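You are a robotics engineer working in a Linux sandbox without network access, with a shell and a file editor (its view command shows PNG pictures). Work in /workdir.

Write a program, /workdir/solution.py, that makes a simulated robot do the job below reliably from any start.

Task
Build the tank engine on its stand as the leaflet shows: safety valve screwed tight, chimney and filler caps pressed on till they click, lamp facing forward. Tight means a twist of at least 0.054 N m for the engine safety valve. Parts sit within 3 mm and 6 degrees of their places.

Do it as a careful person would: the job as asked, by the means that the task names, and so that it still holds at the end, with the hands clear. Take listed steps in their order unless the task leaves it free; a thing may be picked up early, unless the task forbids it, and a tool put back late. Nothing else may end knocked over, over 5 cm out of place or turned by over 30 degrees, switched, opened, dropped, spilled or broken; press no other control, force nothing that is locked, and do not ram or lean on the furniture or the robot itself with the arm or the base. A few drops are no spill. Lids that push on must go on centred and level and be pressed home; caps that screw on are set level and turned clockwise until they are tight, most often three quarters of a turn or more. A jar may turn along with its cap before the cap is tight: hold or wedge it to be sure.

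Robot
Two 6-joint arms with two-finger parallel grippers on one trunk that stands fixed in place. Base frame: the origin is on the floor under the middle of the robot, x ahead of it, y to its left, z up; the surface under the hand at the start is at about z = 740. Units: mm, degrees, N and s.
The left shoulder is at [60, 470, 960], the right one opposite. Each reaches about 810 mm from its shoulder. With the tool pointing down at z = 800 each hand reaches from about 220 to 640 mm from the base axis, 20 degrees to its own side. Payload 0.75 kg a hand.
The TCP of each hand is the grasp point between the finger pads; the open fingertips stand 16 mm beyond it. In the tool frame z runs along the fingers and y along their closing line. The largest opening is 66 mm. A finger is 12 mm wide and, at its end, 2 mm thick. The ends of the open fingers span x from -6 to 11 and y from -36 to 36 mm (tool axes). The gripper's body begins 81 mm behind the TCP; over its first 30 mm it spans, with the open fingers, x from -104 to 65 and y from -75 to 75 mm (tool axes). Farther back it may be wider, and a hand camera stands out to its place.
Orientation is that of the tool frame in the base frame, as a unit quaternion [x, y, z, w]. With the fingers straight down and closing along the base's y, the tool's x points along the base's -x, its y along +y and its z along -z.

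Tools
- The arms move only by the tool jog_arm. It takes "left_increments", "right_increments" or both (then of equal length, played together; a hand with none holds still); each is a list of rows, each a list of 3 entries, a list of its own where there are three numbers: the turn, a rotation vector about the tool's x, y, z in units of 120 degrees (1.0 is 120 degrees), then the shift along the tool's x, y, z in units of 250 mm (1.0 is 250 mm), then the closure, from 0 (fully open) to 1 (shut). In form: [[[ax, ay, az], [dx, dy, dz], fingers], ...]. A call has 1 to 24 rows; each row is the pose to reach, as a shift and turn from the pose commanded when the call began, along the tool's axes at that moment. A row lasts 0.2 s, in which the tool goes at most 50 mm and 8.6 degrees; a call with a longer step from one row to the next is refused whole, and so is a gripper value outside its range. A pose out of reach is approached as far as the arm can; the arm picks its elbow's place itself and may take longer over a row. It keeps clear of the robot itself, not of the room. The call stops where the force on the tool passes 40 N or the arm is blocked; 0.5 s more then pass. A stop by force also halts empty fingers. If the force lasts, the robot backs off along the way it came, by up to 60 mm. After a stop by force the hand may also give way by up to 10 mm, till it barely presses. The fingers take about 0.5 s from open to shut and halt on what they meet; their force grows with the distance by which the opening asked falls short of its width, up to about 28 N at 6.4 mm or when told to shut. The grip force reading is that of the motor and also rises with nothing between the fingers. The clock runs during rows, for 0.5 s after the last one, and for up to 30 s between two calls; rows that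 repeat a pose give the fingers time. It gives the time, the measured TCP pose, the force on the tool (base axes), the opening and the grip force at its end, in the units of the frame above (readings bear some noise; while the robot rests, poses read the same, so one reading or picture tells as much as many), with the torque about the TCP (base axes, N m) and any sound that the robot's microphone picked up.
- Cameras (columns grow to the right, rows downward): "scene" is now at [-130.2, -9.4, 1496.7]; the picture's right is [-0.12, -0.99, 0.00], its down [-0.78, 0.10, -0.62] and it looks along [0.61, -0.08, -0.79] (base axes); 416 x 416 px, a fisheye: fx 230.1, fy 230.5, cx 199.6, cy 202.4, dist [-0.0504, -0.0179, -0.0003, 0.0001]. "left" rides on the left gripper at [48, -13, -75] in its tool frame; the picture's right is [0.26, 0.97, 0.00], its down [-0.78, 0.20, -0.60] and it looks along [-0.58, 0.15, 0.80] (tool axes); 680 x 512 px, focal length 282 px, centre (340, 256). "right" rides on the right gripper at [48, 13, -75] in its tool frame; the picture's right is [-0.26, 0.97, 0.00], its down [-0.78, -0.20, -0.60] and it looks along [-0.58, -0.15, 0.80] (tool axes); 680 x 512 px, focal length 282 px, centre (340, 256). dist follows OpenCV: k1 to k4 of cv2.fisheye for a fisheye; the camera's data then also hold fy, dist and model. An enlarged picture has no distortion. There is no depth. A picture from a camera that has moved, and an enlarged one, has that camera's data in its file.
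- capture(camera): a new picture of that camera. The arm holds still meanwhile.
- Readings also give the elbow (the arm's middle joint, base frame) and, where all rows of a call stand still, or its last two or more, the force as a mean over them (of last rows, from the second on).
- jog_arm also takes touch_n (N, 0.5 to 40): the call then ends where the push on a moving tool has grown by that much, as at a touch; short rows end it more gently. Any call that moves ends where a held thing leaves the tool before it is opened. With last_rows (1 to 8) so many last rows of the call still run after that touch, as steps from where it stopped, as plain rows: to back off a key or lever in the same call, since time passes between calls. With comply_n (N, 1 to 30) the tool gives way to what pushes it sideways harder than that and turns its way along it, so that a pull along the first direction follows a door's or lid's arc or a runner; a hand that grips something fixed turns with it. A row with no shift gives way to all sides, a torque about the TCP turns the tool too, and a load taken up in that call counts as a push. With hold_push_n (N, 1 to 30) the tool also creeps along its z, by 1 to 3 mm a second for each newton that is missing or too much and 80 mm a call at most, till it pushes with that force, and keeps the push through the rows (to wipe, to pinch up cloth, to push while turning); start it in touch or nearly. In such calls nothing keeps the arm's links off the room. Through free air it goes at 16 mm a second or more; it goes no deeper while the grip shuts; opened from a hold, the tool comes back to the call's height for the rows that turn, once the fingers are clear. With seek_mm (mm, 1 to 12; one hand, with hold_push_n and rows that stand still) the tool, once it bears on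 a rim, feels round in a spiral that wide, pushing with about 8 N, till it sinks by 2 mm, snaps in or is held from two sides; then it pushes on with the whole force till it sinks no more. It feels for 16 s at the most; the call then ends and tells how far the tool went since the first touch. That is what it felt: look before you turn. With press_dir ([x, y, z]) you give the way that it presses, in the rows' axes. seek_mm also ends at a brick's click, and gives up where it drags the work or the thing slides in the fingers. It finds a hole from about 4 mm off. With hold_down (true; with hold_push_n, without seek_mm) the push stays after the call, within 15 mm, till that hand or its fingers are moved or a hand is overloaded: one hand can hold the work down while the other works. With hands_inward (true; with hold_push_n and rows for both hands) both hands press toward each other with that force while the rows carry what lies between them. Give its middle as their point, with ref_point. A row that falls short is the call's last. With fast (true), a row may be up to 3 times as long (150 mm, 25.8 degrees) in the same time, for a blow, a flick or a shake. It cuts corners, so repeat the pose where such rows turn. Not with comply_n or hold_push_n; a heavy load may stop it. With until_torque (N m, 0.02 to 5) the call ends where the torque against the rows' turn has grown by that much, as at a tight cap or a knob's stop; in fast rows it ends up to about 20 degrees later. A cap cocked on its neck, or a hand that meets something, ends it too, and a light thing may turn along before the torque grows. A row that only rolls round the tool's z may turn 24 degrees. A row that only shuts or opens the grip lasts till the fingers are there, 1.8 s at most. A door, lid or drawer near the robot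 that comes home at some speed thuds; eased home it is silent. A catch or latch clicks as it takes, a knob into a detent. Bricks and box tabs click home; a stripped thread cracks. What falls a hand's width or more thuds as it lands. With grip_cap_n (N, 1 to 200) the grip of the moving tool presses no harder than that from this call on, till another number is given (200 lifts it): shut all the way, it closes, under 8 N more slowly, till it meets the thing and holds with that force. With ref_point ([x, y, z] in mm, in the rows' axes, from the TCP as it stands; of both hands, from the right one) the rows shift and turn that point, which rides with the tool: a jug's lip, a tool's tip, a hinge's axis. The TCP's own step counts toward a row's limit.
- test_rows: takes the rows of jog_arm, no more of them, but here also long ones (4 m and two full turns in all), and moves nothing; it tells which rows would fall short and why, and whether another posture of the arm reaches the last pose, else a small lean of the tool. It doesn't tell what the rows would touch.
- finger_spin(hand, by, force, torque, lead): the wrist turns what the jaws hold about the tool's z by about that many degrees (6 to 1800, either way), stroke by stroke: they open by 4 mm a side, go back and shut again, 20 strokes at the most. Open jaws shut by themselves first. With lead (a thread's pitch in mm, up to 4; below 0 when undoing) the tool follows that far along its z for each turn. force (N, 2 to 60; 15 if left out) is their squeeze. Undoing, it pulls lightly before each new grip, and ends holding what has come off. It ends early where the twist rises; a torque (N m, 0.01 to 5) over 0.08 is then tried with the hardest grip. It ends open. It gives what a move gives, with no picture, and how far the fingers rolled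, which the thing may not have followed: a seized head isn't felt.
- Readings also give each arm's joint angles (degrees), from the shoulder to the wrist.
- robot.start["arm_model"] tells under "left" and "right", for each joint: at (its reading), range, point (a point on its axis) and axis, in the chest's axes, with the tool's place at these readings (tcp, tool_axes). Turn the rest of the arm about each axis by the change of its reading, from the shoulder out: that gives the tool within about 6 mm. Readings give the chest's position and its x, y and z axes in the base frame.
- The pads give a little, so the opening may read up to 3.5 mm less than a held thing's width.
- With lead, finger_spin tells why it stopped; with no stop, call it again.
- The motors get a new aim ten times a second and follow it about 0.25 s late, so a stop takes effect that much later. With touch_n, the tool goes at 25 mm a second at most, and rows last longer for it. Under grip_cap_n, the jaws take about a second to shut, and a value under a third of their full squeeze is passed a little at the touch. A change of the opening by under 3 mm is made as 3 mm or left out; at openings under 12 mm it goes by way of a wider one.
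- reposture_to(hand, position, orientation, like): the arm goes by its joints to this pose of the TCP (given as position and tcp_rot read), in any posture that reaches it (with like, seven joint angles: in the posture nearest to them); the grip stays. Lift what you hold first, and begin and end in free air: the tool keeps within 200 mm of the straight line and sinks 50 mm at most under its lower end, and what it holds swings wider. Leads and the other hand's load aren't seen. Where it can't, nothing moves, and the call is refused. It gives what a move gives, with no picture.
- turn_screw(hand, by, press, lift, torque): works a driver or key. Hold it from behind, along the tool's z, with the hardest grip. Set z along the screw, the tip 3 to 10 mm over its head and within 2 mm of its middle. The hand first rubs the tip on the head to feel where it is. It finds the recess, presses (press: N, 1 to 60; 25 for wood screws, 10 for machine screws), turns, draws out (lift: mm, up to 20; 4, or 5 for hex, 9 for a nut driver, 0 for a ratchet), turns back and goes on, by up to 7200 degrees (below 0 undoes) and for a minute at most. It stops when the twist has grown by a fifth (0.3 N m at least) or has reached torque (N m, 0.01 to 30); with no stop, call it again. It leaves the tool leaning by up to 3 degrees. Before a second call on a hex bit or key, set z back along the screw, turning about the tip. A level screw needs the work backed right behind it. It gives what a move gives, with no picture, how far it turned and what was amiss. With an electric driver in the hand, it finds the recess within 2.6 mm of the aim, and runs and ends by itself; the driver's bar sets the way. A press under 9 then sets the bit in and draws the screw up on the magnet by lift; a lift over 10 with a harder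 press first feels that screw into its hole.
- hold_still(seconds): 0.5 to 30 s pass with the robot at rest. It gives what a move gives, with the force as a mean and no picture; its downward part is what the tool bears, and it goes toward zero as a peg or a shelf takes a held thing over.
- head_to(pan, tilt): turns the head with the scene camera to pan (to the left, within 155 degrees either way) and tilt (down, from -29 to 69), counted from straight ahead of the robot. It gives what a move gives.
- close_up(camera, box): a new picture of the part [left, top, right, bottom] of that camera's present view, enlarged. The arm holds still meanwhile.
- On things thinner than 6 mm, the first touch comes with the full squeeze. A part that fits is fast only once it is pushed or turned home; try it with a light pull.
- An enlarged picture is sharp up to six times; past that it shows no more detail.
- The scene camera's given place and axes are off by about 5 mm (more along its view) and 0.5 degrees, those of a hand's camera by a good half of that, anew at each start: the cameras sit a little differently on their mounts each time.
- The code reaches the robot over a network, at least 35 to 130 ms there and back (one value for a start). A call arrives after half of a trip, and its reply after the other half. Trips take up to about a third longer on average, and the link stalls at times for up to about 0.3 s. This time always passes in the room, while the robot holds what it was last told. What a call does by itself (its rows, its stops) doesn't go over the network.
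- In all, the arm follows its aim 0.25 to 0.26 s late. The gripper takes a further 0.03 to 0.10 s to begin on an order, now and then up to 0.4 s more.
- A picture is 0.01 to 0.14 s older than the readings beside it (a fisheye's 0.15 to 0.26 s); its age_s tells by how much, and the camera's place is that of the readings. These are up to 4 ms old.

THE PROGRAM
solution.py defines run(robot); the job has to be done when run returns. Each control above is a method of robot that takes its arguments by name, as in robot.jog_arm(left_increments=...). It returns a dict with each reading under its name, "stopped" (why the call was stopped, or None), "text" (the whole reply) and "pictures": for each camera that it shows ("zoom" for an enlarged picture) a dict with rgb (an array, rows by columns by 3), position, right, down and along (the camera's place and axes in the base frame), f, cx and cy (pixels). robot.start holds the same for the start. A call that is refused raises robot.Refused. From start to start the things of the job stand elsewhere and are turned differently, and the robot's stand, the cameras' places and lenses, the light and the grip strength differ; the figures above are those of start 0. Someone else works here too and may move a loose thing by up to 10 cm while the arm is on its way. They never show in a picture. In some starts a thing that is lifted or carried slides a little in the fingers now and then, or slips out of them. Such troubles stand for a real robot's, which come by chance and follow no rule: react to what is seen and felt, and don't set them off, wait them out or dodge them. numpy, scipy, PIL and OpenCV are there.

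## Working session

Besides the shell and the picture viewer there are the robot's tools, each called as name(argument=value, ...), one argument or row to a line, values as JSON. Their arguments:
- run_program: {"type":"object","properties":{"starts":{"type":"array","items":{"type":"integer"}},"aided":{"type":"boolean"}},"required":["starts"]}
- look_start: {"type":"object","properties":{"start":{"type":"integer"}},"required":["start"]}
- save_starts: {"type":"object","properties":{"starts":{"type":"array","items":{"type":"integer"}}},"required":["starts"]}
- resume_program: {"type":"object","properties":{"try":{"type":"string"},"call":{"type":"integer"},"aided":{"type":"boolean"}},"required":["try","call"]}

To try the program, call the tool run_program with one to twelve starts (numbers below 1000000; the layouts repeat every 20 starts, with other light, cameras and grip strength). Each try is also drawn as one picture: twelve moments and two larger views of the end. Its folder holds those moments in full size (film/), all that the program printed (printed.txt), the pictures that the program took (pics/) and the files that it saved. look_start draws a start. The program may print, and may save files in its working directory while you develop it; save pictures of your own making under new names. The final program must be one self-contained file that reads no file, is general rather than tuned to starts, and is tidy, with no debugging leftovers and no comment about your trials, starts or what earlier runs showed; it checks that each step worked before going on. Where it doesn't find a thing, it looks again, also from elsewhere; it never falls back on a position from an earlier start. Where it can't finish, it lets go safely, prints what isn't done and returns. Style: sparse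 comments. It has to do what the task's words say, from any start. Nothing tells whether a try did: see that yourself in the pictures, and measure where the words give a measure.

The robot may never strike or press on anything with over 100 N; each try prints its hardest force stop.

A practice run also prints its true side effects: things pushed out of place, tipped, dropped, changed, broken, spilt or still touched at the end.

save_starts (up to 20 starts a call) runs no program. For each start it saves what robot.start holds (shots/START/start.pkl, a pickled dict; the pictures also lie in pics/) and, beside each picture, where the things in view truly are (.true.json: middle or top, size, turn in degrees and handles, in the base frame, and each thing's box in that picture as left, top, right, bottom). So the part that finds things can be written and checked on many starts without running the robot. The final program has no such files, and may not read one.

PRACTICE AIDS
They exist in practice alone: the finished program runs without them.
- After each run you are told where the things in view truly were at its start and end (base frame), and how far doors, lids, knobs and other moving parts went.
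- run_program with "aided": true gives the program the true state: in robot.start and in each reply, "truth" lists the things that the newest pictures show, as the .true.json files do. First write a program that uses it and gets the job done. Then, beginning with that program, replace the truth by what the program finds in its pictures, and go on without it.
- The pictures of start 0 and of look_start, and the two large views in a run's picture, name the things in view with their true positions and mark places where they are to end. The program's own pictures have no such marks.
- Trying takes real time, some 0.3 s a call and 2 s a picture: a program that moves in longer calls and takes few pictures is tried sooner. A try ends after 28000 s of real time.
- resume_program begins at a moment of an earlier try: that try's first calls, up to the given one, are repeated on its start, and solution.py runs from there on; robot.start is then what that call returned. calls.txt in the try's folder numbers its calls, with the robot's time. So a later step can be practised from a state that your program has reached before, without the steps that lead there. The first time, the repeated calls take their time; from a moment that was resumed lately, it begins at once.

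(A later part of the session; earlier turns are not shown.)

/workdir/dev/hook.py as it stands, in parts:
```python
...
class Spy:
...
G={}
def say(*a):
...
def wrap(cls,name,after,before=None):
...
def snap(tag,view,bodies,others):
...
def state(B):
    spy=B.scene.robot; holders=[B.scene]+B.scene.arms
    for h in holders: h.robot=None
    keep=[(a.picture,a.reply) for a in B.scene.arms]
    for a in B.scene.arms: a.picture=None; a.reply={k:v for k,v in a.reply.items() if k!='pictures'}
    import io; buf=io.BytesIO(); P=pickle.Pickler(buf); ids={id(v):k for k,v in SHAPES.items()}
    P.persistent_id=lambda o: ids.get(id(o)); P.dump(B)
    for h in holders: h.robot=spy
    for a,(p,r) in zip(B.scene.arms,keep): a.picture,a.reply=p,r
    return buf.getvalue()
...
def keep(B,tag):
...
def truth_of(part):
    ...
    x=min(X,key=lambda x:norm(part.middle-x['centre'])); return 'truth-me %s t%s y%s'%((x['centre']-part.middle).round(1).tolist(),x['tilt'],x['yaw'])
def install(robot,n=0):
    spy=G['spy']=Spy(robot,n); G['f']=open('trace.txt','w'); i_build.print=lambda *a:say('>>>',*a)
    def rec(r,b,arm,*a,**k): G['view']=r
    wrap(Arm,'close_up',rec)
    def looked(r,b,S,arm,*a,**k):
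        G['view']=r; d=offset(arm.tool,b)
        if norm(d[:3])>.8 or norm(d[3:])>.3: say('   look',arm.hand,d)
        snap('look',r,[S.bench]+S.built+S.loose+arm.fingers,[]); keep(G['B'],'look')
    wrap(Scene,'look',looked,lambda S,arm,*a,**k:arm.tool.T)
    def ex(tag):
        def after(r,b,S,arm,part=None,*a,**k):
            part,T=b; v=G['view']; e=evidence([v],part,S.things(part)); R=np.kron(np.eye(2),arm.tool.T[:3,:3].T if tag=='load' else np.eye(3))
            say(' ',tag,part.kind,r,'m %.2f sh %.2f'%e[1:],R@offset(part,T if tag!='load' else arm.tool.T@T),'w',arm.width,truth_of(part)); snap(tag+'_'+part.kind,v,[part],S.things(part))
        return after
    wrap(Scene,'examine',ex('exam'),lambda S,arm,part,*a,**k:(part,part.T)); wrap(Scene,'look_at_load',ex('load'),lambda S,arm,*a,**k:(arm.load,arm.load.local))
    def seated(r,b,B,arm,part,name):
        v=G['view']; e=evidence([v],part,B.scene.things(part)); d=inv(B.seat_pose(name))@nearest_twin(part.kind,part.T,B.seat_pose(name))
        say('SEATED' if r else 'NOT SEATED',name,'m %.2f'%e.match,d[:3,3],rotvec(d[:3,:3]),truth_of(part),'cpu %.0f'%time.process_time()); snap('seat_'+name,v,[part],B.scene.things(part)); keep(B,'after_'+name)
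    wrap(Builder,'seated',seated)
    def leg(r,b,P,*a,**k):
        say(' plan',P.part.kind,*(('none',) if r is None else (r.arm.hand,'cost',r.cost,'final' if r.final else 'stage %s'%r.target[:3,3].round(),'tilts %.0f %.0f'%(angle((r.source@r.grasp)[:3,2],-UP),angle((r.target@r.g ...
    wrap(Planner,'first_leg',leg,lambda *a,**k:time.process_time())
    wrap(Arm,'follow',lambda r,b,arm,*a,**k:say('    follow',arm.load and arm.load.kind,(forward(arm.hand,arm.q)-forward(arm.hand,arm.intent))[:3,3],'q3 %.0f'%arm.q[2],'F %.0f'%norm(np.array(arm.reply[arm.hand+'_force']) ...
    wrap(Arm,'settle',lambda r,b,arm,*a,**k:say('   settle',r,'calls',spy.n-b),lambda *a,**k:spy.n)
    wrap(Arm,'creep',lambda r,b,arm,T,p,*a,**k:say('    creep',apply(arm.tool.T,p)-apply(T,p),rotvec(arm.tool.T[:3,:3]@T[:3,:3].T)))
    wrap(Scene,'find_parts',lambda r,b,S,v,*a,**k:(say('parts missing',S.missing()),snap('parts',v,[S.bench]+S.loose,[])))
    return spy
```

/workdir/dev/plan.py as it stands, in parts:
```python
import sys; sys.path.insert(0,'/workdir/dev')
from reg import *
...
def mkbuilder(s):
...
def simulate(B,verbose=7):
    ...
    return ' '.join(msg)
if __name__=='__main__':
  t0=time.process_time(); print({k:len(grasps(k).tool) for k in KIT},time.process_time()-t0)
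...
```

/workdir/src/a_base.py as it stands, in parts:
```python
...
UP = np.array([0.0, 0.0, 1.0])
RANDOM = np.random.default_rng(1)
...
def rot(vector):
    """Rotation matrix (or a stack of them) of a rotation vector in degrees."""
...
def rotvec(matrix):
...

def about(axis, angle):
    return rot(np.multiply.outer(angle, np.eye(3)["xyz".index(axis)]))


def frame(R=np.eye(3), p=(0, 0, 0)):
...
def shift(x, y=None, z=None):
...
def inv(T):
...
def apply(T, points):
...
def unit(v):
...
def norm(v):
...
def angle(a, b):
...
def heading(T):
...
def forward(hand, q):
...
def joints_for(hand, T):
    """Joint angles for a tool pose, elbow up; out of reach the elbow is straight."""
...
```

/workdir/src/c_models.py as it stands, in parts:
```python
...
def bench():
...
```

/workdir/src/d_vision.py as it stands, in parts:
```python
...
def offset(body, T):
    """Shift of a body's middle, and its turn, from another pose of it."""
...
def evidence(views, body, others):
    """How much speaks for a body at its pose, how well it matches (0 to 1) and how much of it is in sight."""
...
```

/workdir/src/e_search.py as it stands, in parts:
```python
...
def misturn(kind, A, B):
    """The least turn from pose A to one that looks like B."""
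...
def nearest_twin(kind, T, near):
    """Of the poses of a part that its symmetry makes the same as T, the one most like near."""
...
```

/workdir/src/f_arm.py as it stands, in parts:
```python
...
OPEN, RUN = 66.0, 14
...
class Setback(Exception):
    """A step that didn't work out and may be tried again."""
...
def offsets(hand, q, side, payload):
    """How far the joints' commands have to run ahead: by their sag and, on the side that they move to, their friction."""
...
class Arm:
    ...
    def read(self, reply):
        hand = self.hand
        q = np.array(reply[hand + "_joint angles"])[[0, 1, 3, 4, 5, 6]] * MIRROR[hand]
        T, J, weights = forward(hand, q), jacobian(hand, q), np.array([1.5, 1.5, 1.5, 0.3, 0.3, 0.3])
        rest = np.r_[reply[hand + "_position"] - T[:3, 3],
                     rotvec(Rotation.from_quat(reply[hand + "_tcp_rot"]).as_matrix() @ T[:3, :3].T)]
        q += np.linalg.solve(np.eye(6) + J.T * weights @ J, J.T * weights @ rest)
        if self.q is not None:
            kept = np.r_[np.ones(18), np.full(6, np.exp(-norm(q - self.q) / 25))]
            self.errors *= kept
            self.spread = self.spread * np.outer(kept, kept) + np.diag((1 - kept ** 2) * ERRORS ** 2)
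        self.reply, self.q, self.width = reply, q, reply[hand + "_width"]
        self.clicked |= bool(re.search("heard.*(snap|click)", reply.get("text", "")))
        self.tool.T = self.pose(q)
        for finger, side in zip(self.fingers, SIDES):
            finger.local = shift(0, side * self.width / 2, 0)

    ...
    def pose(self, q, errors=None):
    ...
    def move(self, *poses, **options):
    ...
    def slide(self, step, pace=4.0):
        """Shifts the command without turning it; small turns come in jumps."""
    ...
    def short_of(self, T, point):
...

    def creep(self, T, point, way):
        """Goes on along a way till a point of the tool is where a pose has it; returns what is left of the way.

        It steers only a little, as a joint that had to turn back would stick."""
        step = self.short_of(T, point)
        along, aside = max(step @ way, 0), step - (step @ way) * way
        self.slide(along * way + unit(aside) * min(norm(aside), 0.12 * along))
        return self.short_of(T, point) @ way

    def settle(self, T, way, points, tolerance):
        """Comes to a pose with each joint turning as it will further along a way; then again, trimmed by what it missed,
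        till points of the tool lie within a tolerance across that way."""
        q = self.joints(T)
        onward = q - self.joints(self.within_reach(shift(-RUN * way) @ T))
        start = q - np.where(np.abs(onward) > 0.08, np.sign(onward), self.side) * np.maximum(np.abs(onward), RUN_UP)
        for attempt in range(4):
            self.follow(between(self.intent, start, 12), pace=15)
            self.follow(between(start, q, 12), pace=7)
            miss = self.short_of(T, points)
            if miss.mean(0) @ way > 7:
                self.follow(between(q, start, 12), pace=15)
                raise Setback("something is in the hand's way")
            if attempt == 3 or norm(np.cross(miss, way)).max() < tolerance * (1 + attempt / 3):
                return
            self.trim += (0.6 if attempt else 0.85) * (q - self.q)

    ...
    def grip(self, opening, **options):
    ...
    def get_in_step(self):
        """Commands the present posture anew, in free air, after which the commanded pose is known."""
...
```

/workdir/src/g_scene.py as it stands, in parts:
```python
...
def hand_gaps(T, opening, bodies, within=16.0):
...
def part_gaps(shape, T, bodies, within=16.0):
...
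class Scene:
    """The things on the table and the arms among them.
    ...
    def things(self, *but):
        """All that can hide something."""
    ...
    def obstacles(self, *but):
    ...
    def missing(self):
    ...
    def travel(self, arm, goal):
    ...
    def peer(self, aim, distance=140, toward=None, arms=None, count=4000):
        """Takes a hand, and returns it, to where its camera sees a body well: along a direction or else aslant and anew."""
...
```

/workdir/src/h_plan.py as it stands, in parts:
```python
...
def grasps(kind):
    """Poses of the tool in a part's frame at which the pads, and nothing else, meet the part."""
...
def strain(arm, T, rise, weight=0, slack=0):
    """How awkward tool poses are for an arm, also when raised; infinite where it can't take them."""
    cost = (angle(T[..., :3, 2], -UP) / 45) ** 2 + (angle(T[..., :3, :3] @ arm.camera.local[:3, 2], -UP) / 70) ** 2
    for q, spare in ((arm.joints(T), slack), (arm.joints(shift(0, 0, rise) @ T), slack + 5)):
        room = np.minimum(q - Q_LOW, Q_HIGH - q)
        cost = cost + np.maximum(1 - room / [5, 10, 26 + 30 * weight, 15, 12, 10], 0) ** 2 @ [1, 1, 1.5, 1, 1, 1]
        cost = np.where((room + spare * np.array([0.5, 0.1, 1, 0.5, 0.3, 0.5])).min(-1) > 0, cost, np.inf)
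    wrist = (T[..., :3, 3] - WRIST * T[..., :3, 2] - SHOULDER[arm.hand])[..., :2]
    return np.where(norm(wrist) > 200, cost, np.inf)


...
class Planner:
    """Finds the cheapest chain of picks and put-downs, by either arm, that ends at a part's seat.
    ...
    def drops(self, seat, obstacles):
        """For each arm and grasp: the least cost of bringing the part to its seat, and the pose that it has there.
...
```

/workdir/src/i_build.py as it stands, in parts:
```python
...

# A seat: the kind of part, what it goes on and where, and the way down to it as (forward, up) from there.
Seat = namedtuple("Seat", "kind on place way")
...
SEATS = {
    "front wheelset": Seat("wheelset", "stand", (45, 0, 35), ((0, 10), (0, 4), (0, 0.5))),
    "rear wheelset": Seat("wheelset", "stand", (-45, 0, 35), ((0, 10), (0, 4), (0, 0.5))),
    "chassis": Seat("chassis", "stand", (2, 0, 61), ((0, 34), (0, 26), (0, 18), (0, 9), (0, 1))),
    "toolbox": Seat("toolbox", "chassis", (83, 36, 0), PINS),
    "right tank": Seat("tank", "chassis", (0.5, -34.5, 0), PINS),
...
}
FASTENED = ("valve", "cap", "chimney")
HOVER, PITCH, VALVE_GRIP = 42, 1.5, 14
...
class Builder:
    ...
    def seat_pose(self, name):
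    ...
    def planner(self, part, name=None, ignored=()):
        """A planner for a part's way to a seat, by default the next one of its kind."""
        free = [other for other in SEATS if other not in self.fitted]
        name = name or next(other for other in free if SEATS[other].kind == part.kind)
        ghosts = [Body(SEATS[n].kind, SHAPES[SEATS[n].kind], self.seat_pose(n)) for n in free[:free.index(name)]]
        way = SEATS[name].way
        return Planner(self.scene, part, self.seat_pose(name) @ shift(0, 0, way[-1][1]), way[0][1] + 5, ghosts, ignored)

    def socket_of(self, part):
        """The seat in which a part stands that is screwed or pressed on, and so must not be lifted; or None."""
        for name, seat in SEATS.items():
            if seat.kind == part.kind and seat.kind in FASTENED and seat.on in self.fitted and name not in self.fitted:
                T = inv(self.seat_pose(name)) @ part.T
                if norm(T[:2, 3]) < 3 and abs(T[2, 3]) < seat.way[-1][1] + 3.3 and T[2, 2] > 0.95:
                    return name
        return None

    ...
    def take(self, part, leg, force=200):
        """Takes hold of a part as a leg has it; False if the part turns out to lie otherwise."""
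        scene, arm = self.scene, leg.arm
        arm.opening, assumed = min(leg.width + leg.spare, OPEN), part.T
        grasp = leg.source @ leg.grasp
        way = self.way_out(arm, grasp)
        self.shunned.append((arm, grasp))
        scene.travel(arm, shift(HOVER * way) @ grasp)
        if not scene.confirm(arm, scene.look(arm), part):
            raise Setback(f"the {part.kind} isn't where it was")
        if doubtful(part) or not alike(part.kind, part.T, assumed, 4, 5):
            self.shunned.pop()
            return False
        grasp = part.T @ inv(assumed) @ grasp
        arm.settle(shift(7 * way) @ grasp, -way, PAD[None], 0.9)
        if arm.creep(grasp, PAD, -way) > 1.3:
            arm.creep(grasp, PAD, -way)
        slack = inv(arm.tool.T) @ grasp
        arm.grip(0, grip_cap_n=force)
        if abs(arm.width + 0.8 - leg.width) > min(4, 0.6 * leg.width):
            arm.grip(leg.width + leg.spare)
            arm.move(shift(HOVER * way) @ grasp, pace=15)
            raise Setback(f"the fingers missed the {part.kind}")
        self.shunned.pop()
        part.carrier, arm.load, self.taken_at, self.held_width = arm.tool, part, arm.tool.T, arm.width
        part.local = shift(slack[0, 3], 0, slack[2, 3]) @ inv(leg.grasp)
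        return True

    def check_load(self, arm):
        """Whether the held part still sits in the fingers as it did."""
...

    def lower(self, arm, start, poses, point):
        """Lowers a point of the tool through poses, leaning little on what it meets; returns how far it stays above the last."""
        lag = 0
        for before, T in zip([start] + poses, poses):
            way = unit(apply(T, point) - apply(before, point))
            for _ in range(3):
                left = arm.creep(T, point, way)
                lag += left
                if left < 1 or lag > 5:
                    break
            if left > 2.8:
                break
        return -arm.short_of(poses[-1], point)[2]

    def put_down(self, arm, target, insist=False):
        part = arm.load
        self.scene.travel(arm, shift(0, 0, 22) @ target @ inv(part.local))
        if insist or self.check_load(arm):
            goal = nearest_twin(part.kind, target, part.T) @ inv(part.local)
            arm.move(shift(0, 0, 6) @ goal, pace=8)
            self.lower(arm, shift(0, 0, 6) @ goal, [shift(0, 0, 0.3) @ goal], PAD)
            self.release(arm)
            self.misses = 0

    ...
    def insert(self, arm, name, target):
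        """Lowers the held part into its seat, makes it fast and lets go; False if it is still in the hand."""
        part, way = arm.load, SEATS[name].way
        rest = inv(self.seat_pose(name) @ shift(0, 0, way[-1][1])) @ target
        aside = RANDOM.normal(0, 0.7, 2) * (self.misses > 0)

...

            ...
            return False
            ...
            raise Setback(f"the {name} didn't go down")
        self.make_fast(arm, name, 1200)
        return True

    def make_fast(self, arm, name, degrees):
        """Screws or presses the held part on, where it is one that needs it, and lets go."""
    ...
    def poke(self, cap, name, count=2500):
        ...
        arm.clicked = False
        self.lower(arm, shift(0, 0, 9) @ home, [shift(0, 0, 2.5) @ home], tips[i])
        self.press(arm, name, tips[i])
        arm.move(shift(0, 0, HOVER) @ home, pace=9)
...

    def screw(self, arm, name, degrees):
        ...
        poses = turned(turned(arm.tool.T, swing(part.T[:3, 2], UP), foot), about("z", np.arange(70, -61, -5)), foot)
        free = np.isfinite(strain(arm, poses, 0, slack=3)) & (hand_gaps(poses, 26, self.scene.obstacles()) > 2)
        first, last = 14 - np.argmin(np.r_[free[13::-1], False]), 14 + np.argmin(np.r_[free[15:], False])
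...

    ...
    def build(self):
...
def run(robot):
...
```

```bash
cd /workdir; python3 - <<'EOF'
s=open('src/h_plan.py').read()
s=s.replace("(room + spare * np.array([0.5, 0.1, 1, 0.5, 0.3, 0.5]))","(room + np.multiply.outer(spare, [0.5, 0.1, 1, 0.5, 0.3, 0.5]))")
open('src/h_plan.py','w').write(s)
EOF
(timeout 550 python3 dev/plan.py 0 1 2 3 4 5 6 7 8 9 > /tmp/p1.txt 2>&1 & timeout 550 python3 dev/plan.py 10 11 12 13 14 15 16 17 18 19 > /tmp/p2.txt 2>&1; wait); tail -n +2 /tmp/p1.txt; tail -n +2 /tmp/p2.txt
```

```text
0 [ 530. -180.] 61s [chimney:R10/23/29] [lamp:R8/30/30] righttank:L5/15/15,R0/15/15 lefttank:L5/23/22,R0/8/8 smokebox:R11/30/30,R1/23/23 boiler:L8/27/32,R2/8/8 safetyval:L24/37/38,R5/60/30 gastank:R9/30/60,R1/8/8
1 [530. -80.] 58s [leftfille:R9/23/22] rearwheel:L6/7/15,R2/31/8 lamp:R6/0/0,L1/22/23 smokebox:L9/30/30,L2/32/32 safetyval:L18/39/8,R6/23/68 rightfill:R13/30/24
2 [530.  20.] 19s toolbox:R7/0/0,L1/0/0 lamp:cab>R6/15/15,R11/30/30,L1/8/8 safetyval:L13/10/8,R5/45/45 gastank:R10/30/30,R4/45/45
3 [530. -30.] 39s [lamp:L8/37/38] chassis:R6/17/8,R1/30/30 smokebox:L7/25/25,L1/30/30 safetyval:L11/14/7,R6/45/45 rightfill:L12/38/36 chimney:R13/40/36,R4/32/60
4 [ 480. -130.] 19s rearwheel:L5/7/8,R0/8/8 lamp:R22/3/6,FAIL smokebox:L18/43/40,R4/50/30 safetyval:R12/6/7,R5/60/30
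5 [480.  70.] 23s lamp:R6/15/15,L1/8/8 boiler:L16/39/52,R5/30/60 sanddome:R10/33/5,L5/25/68 chimney:R11/35/6,L4/32/60
6 [480.  20.] 69s [leftfille:R14/30/30] [gastank:R5/22/22] [safetyval:FAIL] toolbox:R13/29/60,L1/0/0 lamp:R6/22/23,L1/8/8 smokebox:L16/25/25,L9/60/30 safetyval:FAIL
7 [530.  20.] 34s [smokebox:L14/45/45] toolbox:R11/69/15,L1/0/0 lamp:R6/8/8,L1/8/8
8 [480. -30.] 15s [smokebox:L7/38/38] rightfill:L11/37/38
9 [530. -80.] 54s [chimney:R12/34/3] [leftfille:R14/38/37] rearwheel:L6/11/8,R1/21/15 righttank:L6/7/8,R1/30/30 lamp:smokebox>L7/23/23,L8/53/52 boiler:L20/45/46,R2/22/23 safetyval:L12/8/7,R6/23/68 rightfill:R13/30/24
10 [480. -30.] 66s [chimney:R9/36/45] [leftfille:R8/8/8] lamp:R6/23/23,L1/8/8 safetyval:L12/11/22,L6/45/45
11 [530.  20.] 8s toolbox:R7/0/0,L1/0/0 lamp:R6/7/8,L1/8/8 safetyval:L15/31/30,R5/45/45
12 [530.  20.] 25s [safetyval:L13/23/8] toolbox:R7/0/0,L1/0/0 smokebox:L9/38/38,L1/22/23 rightfill:R18/38/37,L9/30/29
13 [480.  70.] 63s [chimney:L13/33/6] [leftfille:cab>R6/15/15,R15/45/45] [lamp:L6/7/8] toolbox:R7/0/0,L1/0/0 smokebox:L8/20/25,L4/51/32
14 [ 530. -180.] 64s [chimney:R11/31/21] [leftfille:R11/23/60] [smokebox:R13/50/50] [lamp:R30/38/38] righttank:L5/10/15,R0/15/15 boiler:L8/32/28,R2/8/8 safetyval:L12/15/15,R6/30/60
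15 [480. -30.] 32s [lamp:L7/45/45] safetyval:L11/15/15,L6/45/45 rightfill:R14/0/0,L8/30/30
16 [530. -80.] 69s rearwheel:L5/4/15,R1/21/15 righttank:L6/7/8,R1/30/30 lamp:R9/45/45,L1/23/23 boiler:L7/10/15,R2/22/23 safetyval:R12/16/15,R6/23/68 cab:FAIL rightfill:L19/15/15,R13/30/24 chimney:FAIL
17 [530. -80.] 33s [leftfille:R9/23/22] [safetyval:L28/48/45] rearwheel:L5/7/8,R1/21/15 righttank:L6/8/8,R1/30/30 smokebox:L12/37/38,L2/32/32 rightfill:R13/30/24
18 [ 480. -130.] 75s [leftfille:R10/37/38] rearwheel:L5/11/8,R0/15/15 righttank:L5/11/8,R0/8/8 smokebox:L8/32/32,R1/15/15 boiler:L7/21/19,R2/8/8 chimney:R11/25/21,R4/32/60
19 [480.  70.] 34s [safetyval:L15/34/38] toolbox:R7/0/0,L1/0/0 lamp:R6/8/8,L1/8/8 rightfill:R9/7/8,L3/8/8
```

```bash
cd /workdir; python3 - <<'EOF'
s=open('dev/hook.py').read()
a=s.index('def install(')
s=s[:a]+'''def install(robot,n=0,pics=True):
    import traceback
    spy=G['spy']=Spy(robot,n); G['f']=open('trace.txt','w') if pics else sys.stdout; i_build.print=lambda *a:say('>>>',*a)
    if G.get('done'): return spy
    G['done']=1
    def rec(r,b,arm,*a,**k): G['view']=r
    wrap(Arm,'close_up',rec)
    def looked(r,b,S,arm,*a,**k):
        G['view']=r; d=offset(arm.tool,b)
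        if norm(d[:3])>.8 or norm(d[3:])>.3: say('   look',arm.hand,d)
        elif norm(d)==0: say('   look',arm.hand,'NOT LOCATED')
        snap('look',r,[S.bench]+S.built+S.loose+arm.fingers,[]); keep(G['B'],'look')
    def exam(r,T,S,arm,view,part):
        v=G['view']; e=evidence([v],part,S.things(part))
        say('  exam',part.kind,r,'m %.2f sh %.2f'%e[1:],np.r_[part.middle-part.at(T).middle,misturn(part.kind,T,part.T)],'up %.2f'%part.T[2,2],'riv',[round(float(h)) for h,_ in part.rivals],truth_of(part)); snap('exam_'+part.kind,v,[part],S.things(part))
    def load(r,b,S,arm):
        part=arm.load; v=G['view']; e=evidence([v],part,S.things(part)); R=np.kron(np.eye(2),arm.tool.T[:3,:3].T)
        say('  load',part.kind,r,'m %.2f sh %.2f'%e[1:],R@offset(part,arm.tool.T@b),'w',arm.width,truth_of(part)); snap('load_'+part.kind,v,[part],S.things(part))
    def seated(r,b,B,arm,part,name):
        v=G['view']; e=evidence([v],part,B.scene.things(part)); d=inv(B.seat_pose(name))@nearest_twin(part.kind,part.T,B.seat_pose(name))
        say('SEATED' if r else 'NOT SEATED',name,'m %.2f'%e.match,d[:3,3],rotvec(d[:3,:3]),'hd %.0f'%heading(part.T),'views',len(part.sights),truth_of(part),'cpu %.0f'%time.process_time(),'wall %.0f'%(time.time()-T0)); snap('seat_'+name,v,[part],B.scene.things(part))
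    if pics:
        wrap(Scene,'look',looked,lambda S,arm,*a,**k:arm.tool.T)
        wrap(Scene,'confirm',exam,lambda S,arm,view,part:part.T); wrap(Scene,'look_at_load',load,lambda S,arm:arm.load.local)
        wrap(Builder,'seated',seated); wrap(Builder,'adopt',lambda r,b,B,part,name:(say('FITTED',name),keep(B,'after_'+name)))
        wrap(Scene,'find_parts',lambda r,b,S,v,*a,**k:(say('found',[p.kind for p in r],'missing',S.missing()),snap('parts',v,[S.bench]+S.loose,[]) if r else 0))
    def leg(r,b,P,*a,**k):
        say(' plan',P.part.kind,*(('none',) if r is None else (r.arm.hand,'cost',r.cost,'final' if r.final else 'stage %s'%r.target[:3,3].round(),'tilts %.0f %.0f'%(angle((r.source@r.grasp)[:3,2],-UP),angle((r.target@r.grasp)[:3,2],-UP)),'w',float(r.width))),'%.1fs'%(time.process_time()-b))
    wrap(Planner,'first_leg',leg,lambda *a,**k:time.process_time()); wrap(Planner,'in_place',leg,lambda *a,**k:time.process_time())
    wrap(Arm,'follow',lambda r,b,arm,*a,**k:say('    follow',arm.load and arm.load.kind,(forward(arm.hand,arm.q)-forward(arm.hand,arm.intent))[:3,3],'q3 %.0f'%arm.q[2],'F %.0f'%norm(np.array(arm.reply[arm.hand+'_force']))))
    wrap(Arm,'settle',lambda r,b,arm,T,way,pts,*a,**k:say('   settle',arm.short_of(T,pts),'calls',G['spy'].n-b),lambda *a,**k:G['spy'].n)
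    wrap(Arm,'creep',lambda r,b,arm,T,p,*a,**k:say('    creep',-arm.short_of(T,p),rotvec(arm.tool.T[:3,:3]@T[:3,:3].T),'F %.0f'%norm(np.array(arm.reply[arm.hand+'_force']))))
    wrap(Arm,'press',lambda r,b,arm,way,p:say('   press',arm.clicked,-arm.short_of(b[0],p),'calls',G['spy'].n-b[1]),lambda arm,*a:(arm.tool.T,G['spy'].n))
    wrap(Arm,'grip',lambda r,b,arm,o,**k:say('    grip',float(o),'w',arm.width,'f',arm.reply[arm.hand+'_grip_force'],(arm.tool.T-b)[:3,3]),lambda arm,*a,**k:arm.tool.T)
    adv=Builder.advance
    def advance(B,*a):
        try: return adv(B,*a)
        except Setback: raise
        except Exception: say('BUG',traceback.format_exc()[-700:]); raise
    Builder.advance=advance
    return spy
T0=time.time()
'''
open('dev/hook.py','w').write(s)
EOF
cat > dev/fake.py <<'EOF'
"""dry run of the motion code on a kinematic stand-in, with collision checks"""
import sys; sys.path.insert(0,'/workdir/dev')
from plan import *
import hook; from hook import G,say,install
class Robot:
    class Refused(Exception): pass
    def __init__(s,start):
        s.start=start; s.r={k:v for k,v in start.items() if k!='pictures'}; s.t=0; s.q={}; s.cmd={}; s.block={h:None for h in HANDS}; s.worst={}
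        for h in HANDS: s.q[h]=np.array(start[h+'_joint angles'])[[0,1,3,4,5,6]]*MIRROR[h]; s.cmd[h]=forward(h,s.q[h])
    def go(s,h,T,width):
        arm=s.B.scene.arms[HANDS.index(h)]; q=joints_for(h,T); mid=offsets(h,q,0,arm.payload); play=offsets(h,q,1,arm.payload)-mid
        s.q[h]=np.clip(s.q[h],q-mid-play,q-mid+play)
        if q[2]<11.5 or q[1]>71.5 or q[4]>127: say('LIMIT',q)
        S=s.B.scene; P=arm.pose(s.q[h])[None]; obs=S.obstacles(s.target)
        g=hand_gaps(P,width,obs,3.)[0]
        if g<-.3: b=min(obs,key=lambda b:hand_gaps(P,width,[b],3.)[0]); k=('hand',b.kind,s.name); s.worst[k]=min(s.worst.get(k,0),round(g,1))
        if arm.load:
            L=P@arm.load.local; far=norm(L[0,:2,3]-s.B.seat_pose(s.name)[:2,3])>6 and L[0,2,3]>s.pickz+6
            if far and (g:=part_gaps(arm.load.shape,L,obs,3.)[0])<-.3: b=min(obs,key=lambda b:part_gaps(arm.load.shape,L,[b],3.)[0]); k=(arm.load.kind,b.kind,s.name); s.worst[k]=min(s.worst.get(k,0),round(g,1))
    def reply(s,text=''):
        for h in HANDS:
            T=forward(h,s.q[h]); s.r[h+'_joint angles']=np.insert(s.q[h]*MIRROR[h],2,0); s.r[h+'_position']=T[:3,3]; s.r[h+'_tcp_rot']=Rotation.from_matrix(T[:3,:3]).as_quat()
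        return dict(s.r,stopped=None,text=text,time_s=s.t)
    def jog_arm(s,grip_cap_n=None,**k):
        (key,rows),=k.items(); h=key.split('_')[0]; last=np.eye(4); assert 1<=len(rows)<=24
        for r,p,c in rows:
            D=frame(rot(np.array(r)*120),np.array(p)*250); d=inv(last)@D; last=D
            if norm(d[:3,3])>50 or norm(rotvec(d[:3,:3]))>8.6: raise s.Refused('step %s %s'%(d[:3,3],rotvec(d[:3,:3])))
            w=(1-c)*66; w=max(w,s.block[h] or 0); s.go(h,s.cmd[h]@D,w); s.t+=.2
        s.cmd[h]=s.cmd[h]@last; s.t+=.6; s.r[h+'_width']=w
        return s.reply('heard: snap' if s.pressing else '')
    def reposture_to(s,hand,position,orientation,like):
        s.cmd[hand]=frame(Rotation.from_quat(orientation).as_matrix(),position); return s.reply()
R={}
def patch():
    def confirm(S,arm,view,part): R['r'].target=part; return True
    Scene.look=lambda S,arm,**k:None; Scene.confirm=confirm; Scene.look_at_load=lambda S,arm:True
    def seated(B,arm,part,name):
        if part.kind in('lamp','valve'): B.scene.peer(part,toward=-UP-B.scene.bench.T[:3,0] if part.kind=='lamp' else None)
        d=inv(B.seat_pose(name))@nearest_twin(part.kind,part.T,B.seat_pose(name)); say('SEATED',name,d[:3,3],rotvec(d[:3,:3])); part.T=nearest_twin(part.kind,B.seat_pose(name),part.T); return True
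    Builder.seated=seated
    take=Builder.take
    def t(B,part,leg,*a):
        r=R['r']; grip=leg.arm.grip; r.pickz=part.T[2,3]
        def g(o,**k): r.block[leg.arm.hand]=leg.width-.7; grip(o,**k)
        leg.arm.grip=g
        try: return take(B,part,leg,*a)
        finally: del leg.arm.grip
    Builder.take=t
    rel=Builder.release
    def release(B,arm): R['r'].block[arm.hand]=None; rel(B,arm); R['r'].target=None
    Builder.release=release
    press=Arm.press
    def p(arm,*a): R['r'].pressing=True; press(arm,*a); R['r'].pressing=False
    Arm.press=p
    bring=Builder.bring
    def b(B,name,early=False): R['r'].name=name; bring(B,name,early)
    Builder.bring=b
    Scene.survey=lambda S,kinds:None; Scene.find_parts=lambda *a:None; Scene.find_fixtures=lambda S:None
if __name__=='__main__':
  patch()
  for s in map(int,sys.argv[1:]):
    B=mkbuilder(s); t0=time.process_time(); r=R['r']=Robot(B.scene.robot.start); r.B=B; r.target=None; r.pressing=False; r.name='start'
    spy=install(r,pics=False); G['f']=open('/tmp/fake_%d.txt'%s,'w')
    for h in [B.scene]+B.scene.arms: h.robot=spy
    for a in B.scene.arms: a.get_in_step()
    B.build(); G['f'].close()
    L=[l.strip() for l in open('/tmp/fake_%d.txt'%s) if '>>>' in l or 'BUG' in l or 'LIMIT' in l]
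    print(s,'cpu %.0f sim %.0f calls %d'%(time.process_time()-t0,r.t,spy.n),'undone',[n for n in SEATS if n not in B.fitted],{k:float(v) for k,v in r.worst.items()},L[:6],flush=True)
EOF
(timeout 550 python3 dev/fake.py 8 > /tmp/p1.txt 2>&1 & timeout 550 python3 dev/fake.py 11 > /tmp/p2.txt 2>&1; wait); cat /tmp/p1.txt /tmp/p2.txt
```

```text
8 cpu 40 sim 811 calls 390 undone ['left filler cap'] {('hand', 'smokebox', 'safety valve'): -0.3, ('cab', 'leaflet', 'cab'): -22.2, ('hand', 'tank', 'right filler cap'): -2.2, ('hand', 'smokebox', 'right filler cap'): -10.5, ('hand', 'smokebox', 'chimney'): -5.9, ('chimney', 'smokebox', 'chimney'): -17.8} ["373 779s >>> left filler cap: the left filler cap isn't in sight", "373 779s >>> left filler cap: the left filler cap isn't in sight", "373 779s >>> left filler cap: the left filler cap isn't in sight", "373 779s >>> left filler cap: the left filler cap isn't in sight", "373 779s >>> left filler cap: the left filler cap isn't in sight", "373 779s >>> left filler cap: the left filler cap isn't in sight"]
11 cpu 31 sim 644 calls 332 undone ['boiler', 'safety valve', 'sand dome', 'steam dome', 'right filler cap', 'left filler cap'] {('hand', 'smokebox', 'chimney'): -10.6} ["165 326s >>> boiler: the boiler didn't go down", "173 340s >>> boiler: the boiler didn't go down", "192 374s >>> boiler: the boiler didn't go down", "200 387s >>> boiler: the boiler didn't go down", "219 422s >>> boiler: the boiler didn't go down", "227 435s >>> boiler: the boiler didn't go down"]
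```

```bash
cd /workdir; awk '/FITTED|SEATED smokebox/{f=1} f' /tmp/fake_11.txt | head -36; echo; awk '/SEATED gas tank/{f=1} f' /tmp/fake_8.txt | grep -v "in sight" | cut -c1-150 | head -90
```

```text
150 293s SEATED smokebox [0.0, 0.0, 0.7] [0.0, -0.0, 0.0]
150 293s  plan boiler left cost 3.46 final tilts 24 30 w 42.00 0.2s
152 304s     follow None [-0.0, 0.0, 0.0] q3 73 F 0
153 305s     follow None [-0.0, 0.0, -0.1] q3 72 F 0
154 307s     follow None [-0.0, 0.0, -0.1] q3 70 F 0
154 307s    settle [[0.0, -0.0, 0.1]] calls 2
155 308s     creep [-0.1, 0.0, -0.1] [0.0, 0.0, -0.0] F 0
156 309s     grip 0.00 w 41.30 f 0.00 [0.0, 0.0, 0.0]
157 310s     follow boiler [-0.3, 0.0, -0.2] q3 69 F 0
157 310s  plan boiler left cost 1.76 final tilts 24 30 w 41.30 0.1s
158 315s     follow boiler [0.2, -0.2, 6.6] q3 38 F 0
159 316s     follow boiler [-0.1, 0.0, -0.1] q3 37 F 0
160 318s     follow boiler [-0.1, 0.1, 0.2] q3 40 F 0
160 318s    settle [[0.1, -0.1, -0.2], [0.1, -0.1, -0.2]] calls 2
161 319s     creep [-1.4, -0.1, 0.1] [-0.0, 0.0, -0.1] F 0
162 321s     creep [-1.4, -1.4, 4.4] [-0.3, -0.3, -0.3] F 0
163 322s     creep [-1.3, -1.0, 1.1] [-0.3, -0.4, -0.3] F 0
164 323s     creep [0.1, -0.2, 5.0] [-0.6, -0.7, -0.3] F 0
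165 326s     follow boiler [-0.1, 0.1, 0.3] q3 38 F 0
165 326s >>> boiler: the boiler didn't go down
165 326s  plan boiler left cost 1.76 final tilts 30 30 w 41.30 0.1s
166 329s     follow boiler [-0.0, 0.0, 1.5] q3 37 F 0
167 330s     follow boiler [-0.1, 0.0, -0.1] q3 37 F 0
168 332s     follow boiler [-0.1, 0.1, 0.2] q3 40 F 0
168 332s    settle [[0.1, -0.1, -0.2], [0.1, -0.1, -0.2]] calls 2
169 333s     creep [-1.4, -0.1, 0.1] [-0.0, 0.0, -0.1] F 0
170 334s     creep [-1.4, -1.4, 4.4] [-0.2, -0.3, -0.3] F 0
171 335s     creep [-1.3, -1.0, 1.1] [-0.3, -0.4, -0.3] F 0
172 337s     creep [0.1, -0.2, 4.9] [-0.6, -0.7, -0.3] F 0
173 340s     follow boiler [-0.1, 0.1, 0.3] q3 37 F 0
173 340s >>> boiler: the boiler didn't go down
173 340s  plan boiler left cost 8.06 stage [490. 324. 749.] tilts 30 30 w 41.30 2.2s
174 344s     follow boiler [-0.1, 0.0, -0.0] q3 100 F 0
175 346s     follow boiler [-0.1, 0.0, -0.1] q3 100 F 0
176 347s     creep [-0.0, -0.0, 0.0] [-0.0, 0.0, -0.0] F 0
177 348s     grip 57.30 w 57.30 f 0.00 [0.1, -0.3, 0.2]

319 679s SEATED gas tank [0.0, 0.0, 0.7] [-0.0, -0.0, 0.0]
319 679s  plan cab right cost 5.08 final tilts 30 30 w 2.50 0.1s
320 683s     follow None [-0.0, -0.0, 0.0] q3 51 F 1
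321 685s     follow None [-0.0, -0.0, 0.0] q3 52 F 1
322 686s     follow None [-0.0, -0.0, -0.0] q3 51 F 1
322 686s    settle [[0.0, 0.0, 0.0]] calls 2
323 687s     creep [-0.1, -0.0, -0.0] [-0.0, 0.0, -0.0] F 1
324 688s     grip 0.00 w 1.80 f 0.10 [0.0, 0.0, 0.0]
325 690s     follow cab [-0.1, -0.0, 0.1] q3 50 F 1
325 690s  plan cab right cost 0.47 final tilts 30 30 w 1.80 0.1s
328 702s     follow cab [-0.0, -0.0, 0.0] q3 56 F 1
329 703s     follow cab [-0.1, -0.0, 0.4] q3 56 F 1
330 704s     follow cab [-0.0, -0.0, 0.0] q3 58 F 1
330 704s    settle [[0.0, 0.0, -0.0], [0.0, 0.0, -0.0]] calls 2
331 706s     creep [-0.1, -0.0, -0.0] [0.0, 0.0, 0.0] F 1
332 707s     creep [-0.1, -0.0, -0.0] [0.0, 0.0, 0.0] F 1
333 708s     creep [-0.1, -0.0, 0.0] [0.0, 0.0, 0.0] F 1
334 710s     creep [-0.2, 0.1, 0.0] [0.0, 0.0, 0.0] F 1
335 711s     creep [-0.2, 0.1, 0.0] [0.0, 0.0, 0.1] F 1
336 712s     creep [-0.2, 0.1, 0.0] [0.0, 0.0, 0.1] F 1
337 713s     creep [-0.2, 0.2, 0.0] [0.0, 0.0, 0.1] F 1
338 714s     grip 17.80 w 17.80 f 0.10 [0.0, 0.2, 0.1]
339 717s     follow None [-0.0, -0.0, 0.3] q3 60 F 1
339 717s SEATED cab [0.2, 0.2, 0.7] [0.0, -0.0, 0.1]
339 717s  plan roof right cost 0.71 final tilts 7 8 w 17.80 0.1s
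340 719s     follow None [-0.0, -0.0, 0.1] q3 121 F 1
341 721s     follow None [0.0, 0.0, 0.0] q3 122 F 1
342 722s     follow None [0.0, 0.0, 0.0] q3 123 F 1
342 722s    settle [[-0.0, -0.0, -0.0]] calls 2
343 724s     creep [0.1, 0.0, -0.0] [0.0, -0.0, 0.0] F 1
344 725s     grip 0.00 w 17.10 f 0.10 [0.0, 0.0, 0.0]
345 726s     follow roof [-0.1, -0.0, 0.0] q3 123 F 1
345 726s  plan roof right cost 0.20 final tilts 7 8 w 17.10 0.1s
346 730s     follow roof [-0.1, 0.1, 0.0] q3 53 F 1
347 731s     follow roof [-0.0, -0.0, 0.4] q3 53 F 1
348 733s     follow roof [-0.0, -0.0, 0.0] q3 55 F 1
348 733s    settle [[0.0, 0.0, -0.0], [0.0, 0.0, -0.0]] calls 2
349 734s     creep [-0.0, -0.0, -0.0] [0.0, -0.0, 0.0] F 1
350 735s     creep [-0.0, -0.0, -0.0] [0.0, -0.0, 0.0] F 1
351 736s     grip 33.10 w 33.10 f 0.10 [0.0, 0.0, 0.0]
352 738s     follow None [-0.0, -0.0, 0.4] q3 51 F 1
352 738s SEATED roof [-0.0, 0.0, 0.7] [-0.0, -0.0, 0.0]
352 738s  plan cap left cost 11.27 final tilts 37 38 w 15.00 7.6s
353 742s     follow None [-0.1, 0.0, 0.2] q3 110 F 1
354 746s     follow None [-0.0, 0.0, -0.1] q3 56 F 1
355 747s     follow None [-0.0, 0.0, -0.1] q3 50 F 1
356 749s     follow None [-0.0, 0.0, -0.1] q3 45 F 1
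356 749s    settle [[0.0, -0.0, 0.1]] calls 2
357 750s     creep [-0.0, 0.0, -0.1] [0.0, 0.0, -0.0] F 1
358 751s     grip 0.00 w 14.30 f 0.00 [0.0, 0.0, 0.0]
359 753s     follow cap [-0.0, 0.0, -0.0] q3 43 F 1
359 753s  plan cap left cost 5.00 final tilts 37 38 w 14.30 5.6s
360 757s     follow cap [-0.0, 0.0, 0.0] q3 43 F 1
361 758s     follow cap [-0.0, 0.0, 0.0] q3 43 F 1
362 759s     follow cap [-0.0, 0.0, 0.0] q3 45 F 1
362 759s    settle [[0.0, -0.0, -0.0], [0.0, -0.0, -0.0]] calls 2
363 761s     creep [-0.0, 0.0, 0.0] [-0.0, 0.0, -0.0] F 1
364 762s     creep [-0.0, -0.0, -0.0] [-0.0, 0.0, -0.0] F 1
365 763s     grip 18.30 w 18.30 f 0.00 [-0.0, -0.0, 0.0]
366 765s     follow None [0.0, -0.0, 0.3] q3 43 F 1
367 769s     follow None [0.0, -0.0, 0.3] q3 45 F 1
368 770s     follow None [-0.0, 0.0, 0.0] q3 47 F 1
369 772s     follow None [-0.0, 0.0, 0.0] q3 49 F 1
369 772s    settle [[0.0, -0.0, -0.0]] calls 2
370 773s     creep [-0.0, 0.0, 0.0] [-0.0, 0.0, -0.0] F 1
371 775s    ! jog_arm ['heard: snap']
372 776s    ! jog_arm ['heard: snap']
372 776s    press True [-5.2, 3.0, -34.7] calls 2
373 779s     follow None [0.0, -0.0, 0.3] q3 45 F 1
373 779s SEATED right filler cap [-0.0, 0.0, 5.5] [0.0, 0.0, 0.5]
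373 779s  plan chimney right cost 3.54 final tilts 36 52 w 15.50 0.5s
374 783s     follow None [-0.1, -0.0, 0.2] q3 110 F 1
375 786s     follow None [-0.0, 0.0, -0.1] q3 97 F 1
376 788s     follow None [-0.0, 0.0, -0.1] q3 96 F 1
377 789s     follow None [-0.0, 0.0, -0.1] q3 95 F 1
377 789s    settle [[0.1, -0.0, 0.1]] calls 2
378 791s     creep [-0.0, -0.0, -0.0] [-0.0, 0.0, 0.0] F 1
379 792s     grip 0.00 w 14.80 f 0.10 [0.0, 0.0, 0.0]
380 793s     follow chimney [-0.0, 0.0, 0.1] q3 95 F 1
380 793s  plan chimney right cost 1.45 final tilts 36 52 w 14.80 0.3s
382 800s     follow chimney [-0.0, -0.0, 0.0] q3 53 F 1
383 801s     follow chimney [-0.0, -0.0, 0.0] q3 53 F 1
384 802s     follow chimney [-0.0, -0.0, 0.0] q3 54 F 1
384 802s    settle [[0.0, 0.0, -0.0], [0.0, 0.0, -0.0]] calls 2
385 804s     creep [-0.0, -0.1, 0.0] [0.0, -0.0, -0.0] F 1
386 805s     creep [-0.0, -0.0, 0.0] [0.0, -0.0, -0.0] F 1
387 806s    ! jog_arm ['heard: snap']
388 808s    ! jog_arm ['heard: snap']
388 808s    press True [-2.7, -3.7, -27.7] calls 2
389 809s     grip 30.80 w 30.80 f 0.10 [0.0, 0.1, 0.1]
```

```bash
cd /workdir; python3 - <<'EOF'
s=open('src/f_arm.py').read()
a=s.index('    def creep('); b=s.index('    def settle(')
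s=s[:a]+'''    def creep(self, T, point, way):
        """Goes on along a way, in short steps, till a point of the tool is where a pose has it or bears on something.

        Returns what is left of the way. It steers only a little, as a joint that had to turn back would stick."""
        left, stalled = self.short_of(T, point) @ way, 0
        for _ in range(14):
            if left < 0.9 or stalled > 7:
                break
            along, aside = min(left, 5.5), self.short_of(T, point) - left * way
            self.slide(along * way + unit(aside) * min(norm(aside), 0.12 * along))
            gained = left - self.short_of(T, point) @ way
            left, stalled = left - gained, stalled + max(along - gained, 2) if gained < 0.5 * along else 0
        return left

'''+s[b:]
open('src/f_arm.py','w').write(s)

s=open('src/a_base.py').read()
s=s.replace('''def about(axis, angle):
    return rot(np.multiply.outer(angle, np.eye(3)["xyz".index(axis)]))
''','''def about(axis, degrees):
    k, i, j = np.roll([0, 1, 2], -"xyz".index(axis))
    R, cos, sin = np.zeros(np.shape(degrees) + (3, 3)), np.cos(np.radians(degrees)), np.sin(np.radians(degrees))
    R[..., k, k], R[..., i, i], R[..., j, j], R[..., j, i], R[..., i, j] = 1, cos, cos, sin, -sin
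    return R
''')
open('src/a_base.py','w').write(s)

s=open('src/i_build.py').read()
a=s.index('# A seat:'); b=s.index('FASTENED =')
s=s[:a]+'''# A seat: the kind of part, what it goes on and where, and the drops that lead there, each (forward, from, to) of that place.
Seat = namedtuple("Seat", "kind on place drops")
PINS = [(0, 11, 0.4)]
SEATS = {
    "front wheelset": Seat("wheelset", "stand", (45, 0, 35), [(0, 10, 0.3)]),
    "rear wheelset": Seat("wheelset", "stand", (-45, 0, 35), [(0, 10, 0.3)]),
    "chassis": Seat("chassis", "stand", (2, 0, 61), [(0, 34, 0.5)]),
    "toolbox": Seat("toolbox", "chassis", (83, 36, 0), PINS),
    "right tank": Seat("tank", "chassis", (0.5, -34.5, 0), PINS),
    "left tank": Seat("tank", "chassis", (0.5, 34.5, 0), PINS),
    "lamp": Seat("lamp", "chassis", (111, 0, 0), PINS),
    "smokebox": Seat("smokebox", "chassis", (79, 0, 0), PINS),
    "boiler": Seat("boiler", "chassis", (3, 0, 0), [(-2.5, 50, 39), *PINS]),
    "safety valve": Seat("valve", "boiler", (-33, 0, 65.5), [(0, 10.5, 3.5)]),
    "sand dome": Seat("sand dome", "boiler", (37, 0, 58), [(0, 13, 0.7)]),
    "steam dome": Seat("steam dome", "boiler", (3, 0, 58), [(0, 13, 0.7)]),
    "bunker": Seat("bunker", "chassis", (-110.5, 0, 0), PINS),
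    "gas tank": Seat("gas tank", "chassis", (-77.5, 0, 0), PINS),
    "cab": Seat("cab", "chassis", (-77.5, 0, 0), [(-1.8, 62, 51), (0.4, 41.5, 31), *PINS]),
    "roof": Seat("roof", "cab", (0, 0, 77.8), [(0, 10, 0.4)]),
    "right filler cap": Seat("cap", "right tank", (40, 0, 29), [(0, 11, 3)]),
    "left filler cap": Seat("cap", "left tank", (40, 0, 29), [(0, 11, 3)]),
    "chimney": Seat("chimney", "smokebox", (0, 0, 61), [(0, 14, 4)]),
}
'''+s[b:]
s=s.replace('''        way = SEATS[name].way
        return Planner(self.scene, part, self.seat_pose(name) @ shift(0, 0, way[-1][1]), way[0][1] + 5, ghosts, ignored)''',
'''        drops = SEATS[name].drops
        return Planner(self.scene, part, self.seat_pose(name) @ shift(0, 0, drops[-1][2]), drops[0][1] + 5, ghosts, ignored)''')
s=s.replace("seat.way[-1][1] + 3.3","seat.drops[-1][2] + 3.3")
s=s.replace('''        arm.settle(shift(7 * way) @ grasp, -way, PAD[None], 0.9)
        if arm.creep(grasp, PAD, -way) > 1.3:
            arm.creep(grasp, PAD, -way)
''','''        arm.settle(shift(5.5 * way) @ grasp, -way, PAD[None], 0.9)
        arm.creep(grasp, PAD, -way)
''')
a=s.index('    def lower('); b=s.index('    def put_down(')
s=s[:a]+s[b:]
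s=s.replace('''            arm.move(shift(0, 0, 6) @ goal, pace=8)
            self.lower(arm, shift(0, 0, 6) @ goal, [shift(0, 0, 0.3) @ goal], PAD)
''','''            arm.move(shift(0, 0, 5) @ goal, pace=8)
            arm.creep(goal, PAD, -UP)
''')
a=s.index('        part, way = arm.load, SEATS[name].way'); b=s.index('        self.make_fast(arm, name, 1200)')
s=s[:a]+'''        part, drops = arm.load, SEATS[name].drops
        rest = inv(self.seat_pose(name) @ shift(0, 0, drops[-1][2])) @ target
        aside = RANDOM.normal(0, 0.7, 2) * (self.misses > 0)

        def tool_at(forward, up):
            return self.seat_pose(name) @ shift(forward + aside[0], aside[1], up) @ rest @ inv(part.local)

        self.scene.travel(arm, tool_at(drops[0][0], drops[0][1] + RUN))
        if not self.check_load(arm):
            return False
        span = 0 if part.kind in (*ROUND, "lamp") else np.minimum(0.6 * part.shape.high, 45) * [1, 1, 0]
        feet = apply(part.local, np.array([[1], [-1]]) * span + UP * part.shape.low[2] * (part.kind != "wheelset"))
        arm.clicked = False
        for forward, high, low in drops:
            arm.settle(tool_at(forward, high), -UP, feet, 1 if forward else 0.5)
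            if arm.creep(tool_at(forward, low), feet.mean(0), -UP) > (2 if part.kind in FASTENED else 3):
                arm.move(tool_at(forward, drops[0][1] + RUN), pace=8)
                self.misses += 1
                raise Setback(f"the {name} didn't go down")
'''+s[b:]
s=s.replace('''        self.lower(arm, shift(0, 0, 9) @ home, [shift(0, 0, 2.5) @ home], tips[i])
''','''        arm.creep(shift(0, 0, 2) @ home, tips[i], -UP)
''')
s=s.replace("(hand_gaps(poses, 26, self.scene.obstacles()) > 2)","(hand_gaps(shift(0, 0, -height) @ poses, 26, self.scene.obstacles()) > 3)")
open('src/i_build.py','w').write(s)
EOF
cat > /tmp/prof.py <<'EOF'
import sys; sys.path.insert(0,'/workdir/dev')
from plan import *
import cProfile,pstats
[grasps(k) for k in KIT]
B=mkbuilder(13)
cProfile.run('print(simulate(B,10))','/tmp/prof')
pstats.Stats('/tmp/prof').sort_stats('cumtime').print_stats(22)
EOF
(timeout 550 python3 /tmp/prof.py > /tmp/p1.txt 2>&1 & timeout 550 python3 dev/fake.py 11 > /tmp/p2.txt 2>&1; wait); cut -c1-150 /tmp/p1.txt | head -36; cat /tmp/p2.txt
```

```text
[chimney:L13/33/6] [leftfille:cab>R6/15/15,R15/45/45] [lamp:L6/7/8] toolbox:R7/0/0,L1/0/0 smokebox:L8/20/25,L4/51/32
Fri Dec 25 09:32:27 2026    /tmp/prof

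         12672183 function calls (12626195 primitive calls) in 61.140 seconds

   Ordered by: cumulative time
   List reduced from 213 to 22 due to restriction <22>

   ncalls  tottime  percall  cumtime  percall filename:lineno(function)
        1    0.000    0.000   61.140   61.140 {built-in method builtins.exec}
        1    0.000    0.000   61.140   61.140 <string>:1(<module>)
        1    0.001    0.001   61.140   61.140 /workdir/dev/plan.py:16(simulate)
       24    0.002    0.000   56.807    2.367 /workdir/src/i_build.py:317(fetch)
       27    0.222    0.008   55.713    2.063 /workdir/src/h_plan.py:256(first_leg)
      166    0.203    0.001   54.725    0.330 /workdir/src/h_plan.py:159(holds)
      247    0.015    0.000   54.388    0.220 /workdir/src/g_scene.py:47(hand_gaps)
     1664    9.429    0.006   50.935    0.031 /workdir/src/g_scene.py:32(gaps)
       27    0.002    0.000   36.523    1.353 /workdir/src/h_plan.py:195(drops)
   710473   24.801    0.000   24.801    0.000 {method 'reduce' of 'numpy.ufunc' objects}
    44213    8.648    0.000   19.836    0.000 /workdir/src/b_shape.py:64(depth)
       44    0.004    0.000    9.445    0.215 /workdir/src/h_plan.py:176(picks)
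   165835    0.067    0.000    6.517    0.000 {method 'max' of 'numpy.ndarray' objects}
     2646    0.292    0.000    6.059    0.002 /workdir/src/h_plan.py:229(stages)
    58094    0.027    0.000    5.815    0.000 {method 'min' of 'numpy.ndarray' objects}
     5612    0.751    0.000    5.466    0.001 /workdir/src/h_plan.py:87(strain)
       22    0.000    0.000    4.326    0.197 /workdir/src/i_build.py:295(shut_in)


11 cpu 26 sim 823 calls 389 undone ['right filler cap', 'left filler cap'] {('valve', 'board', 'safety valve'): -1.3, ('hand', 'smokebox', 'chimney'): -10.6, ('hand', 'boiler', 'chimney'): -5.9} ["371 784s >>> right filler cap: the right filler cap isn't in sight", "371 784s >>> right filler cap: the right filler cap isn't in sight", "371 784s >>> right filler cap: the right filler cap isn't in sight", "371 784s >>> right filler cap: the right filler cap isn't in sight", "371 784s >>> right filler cap: the right filler cap isn't in sight", "371 784s >>> right filler cap: the right filler cap isn't in sight"]
```

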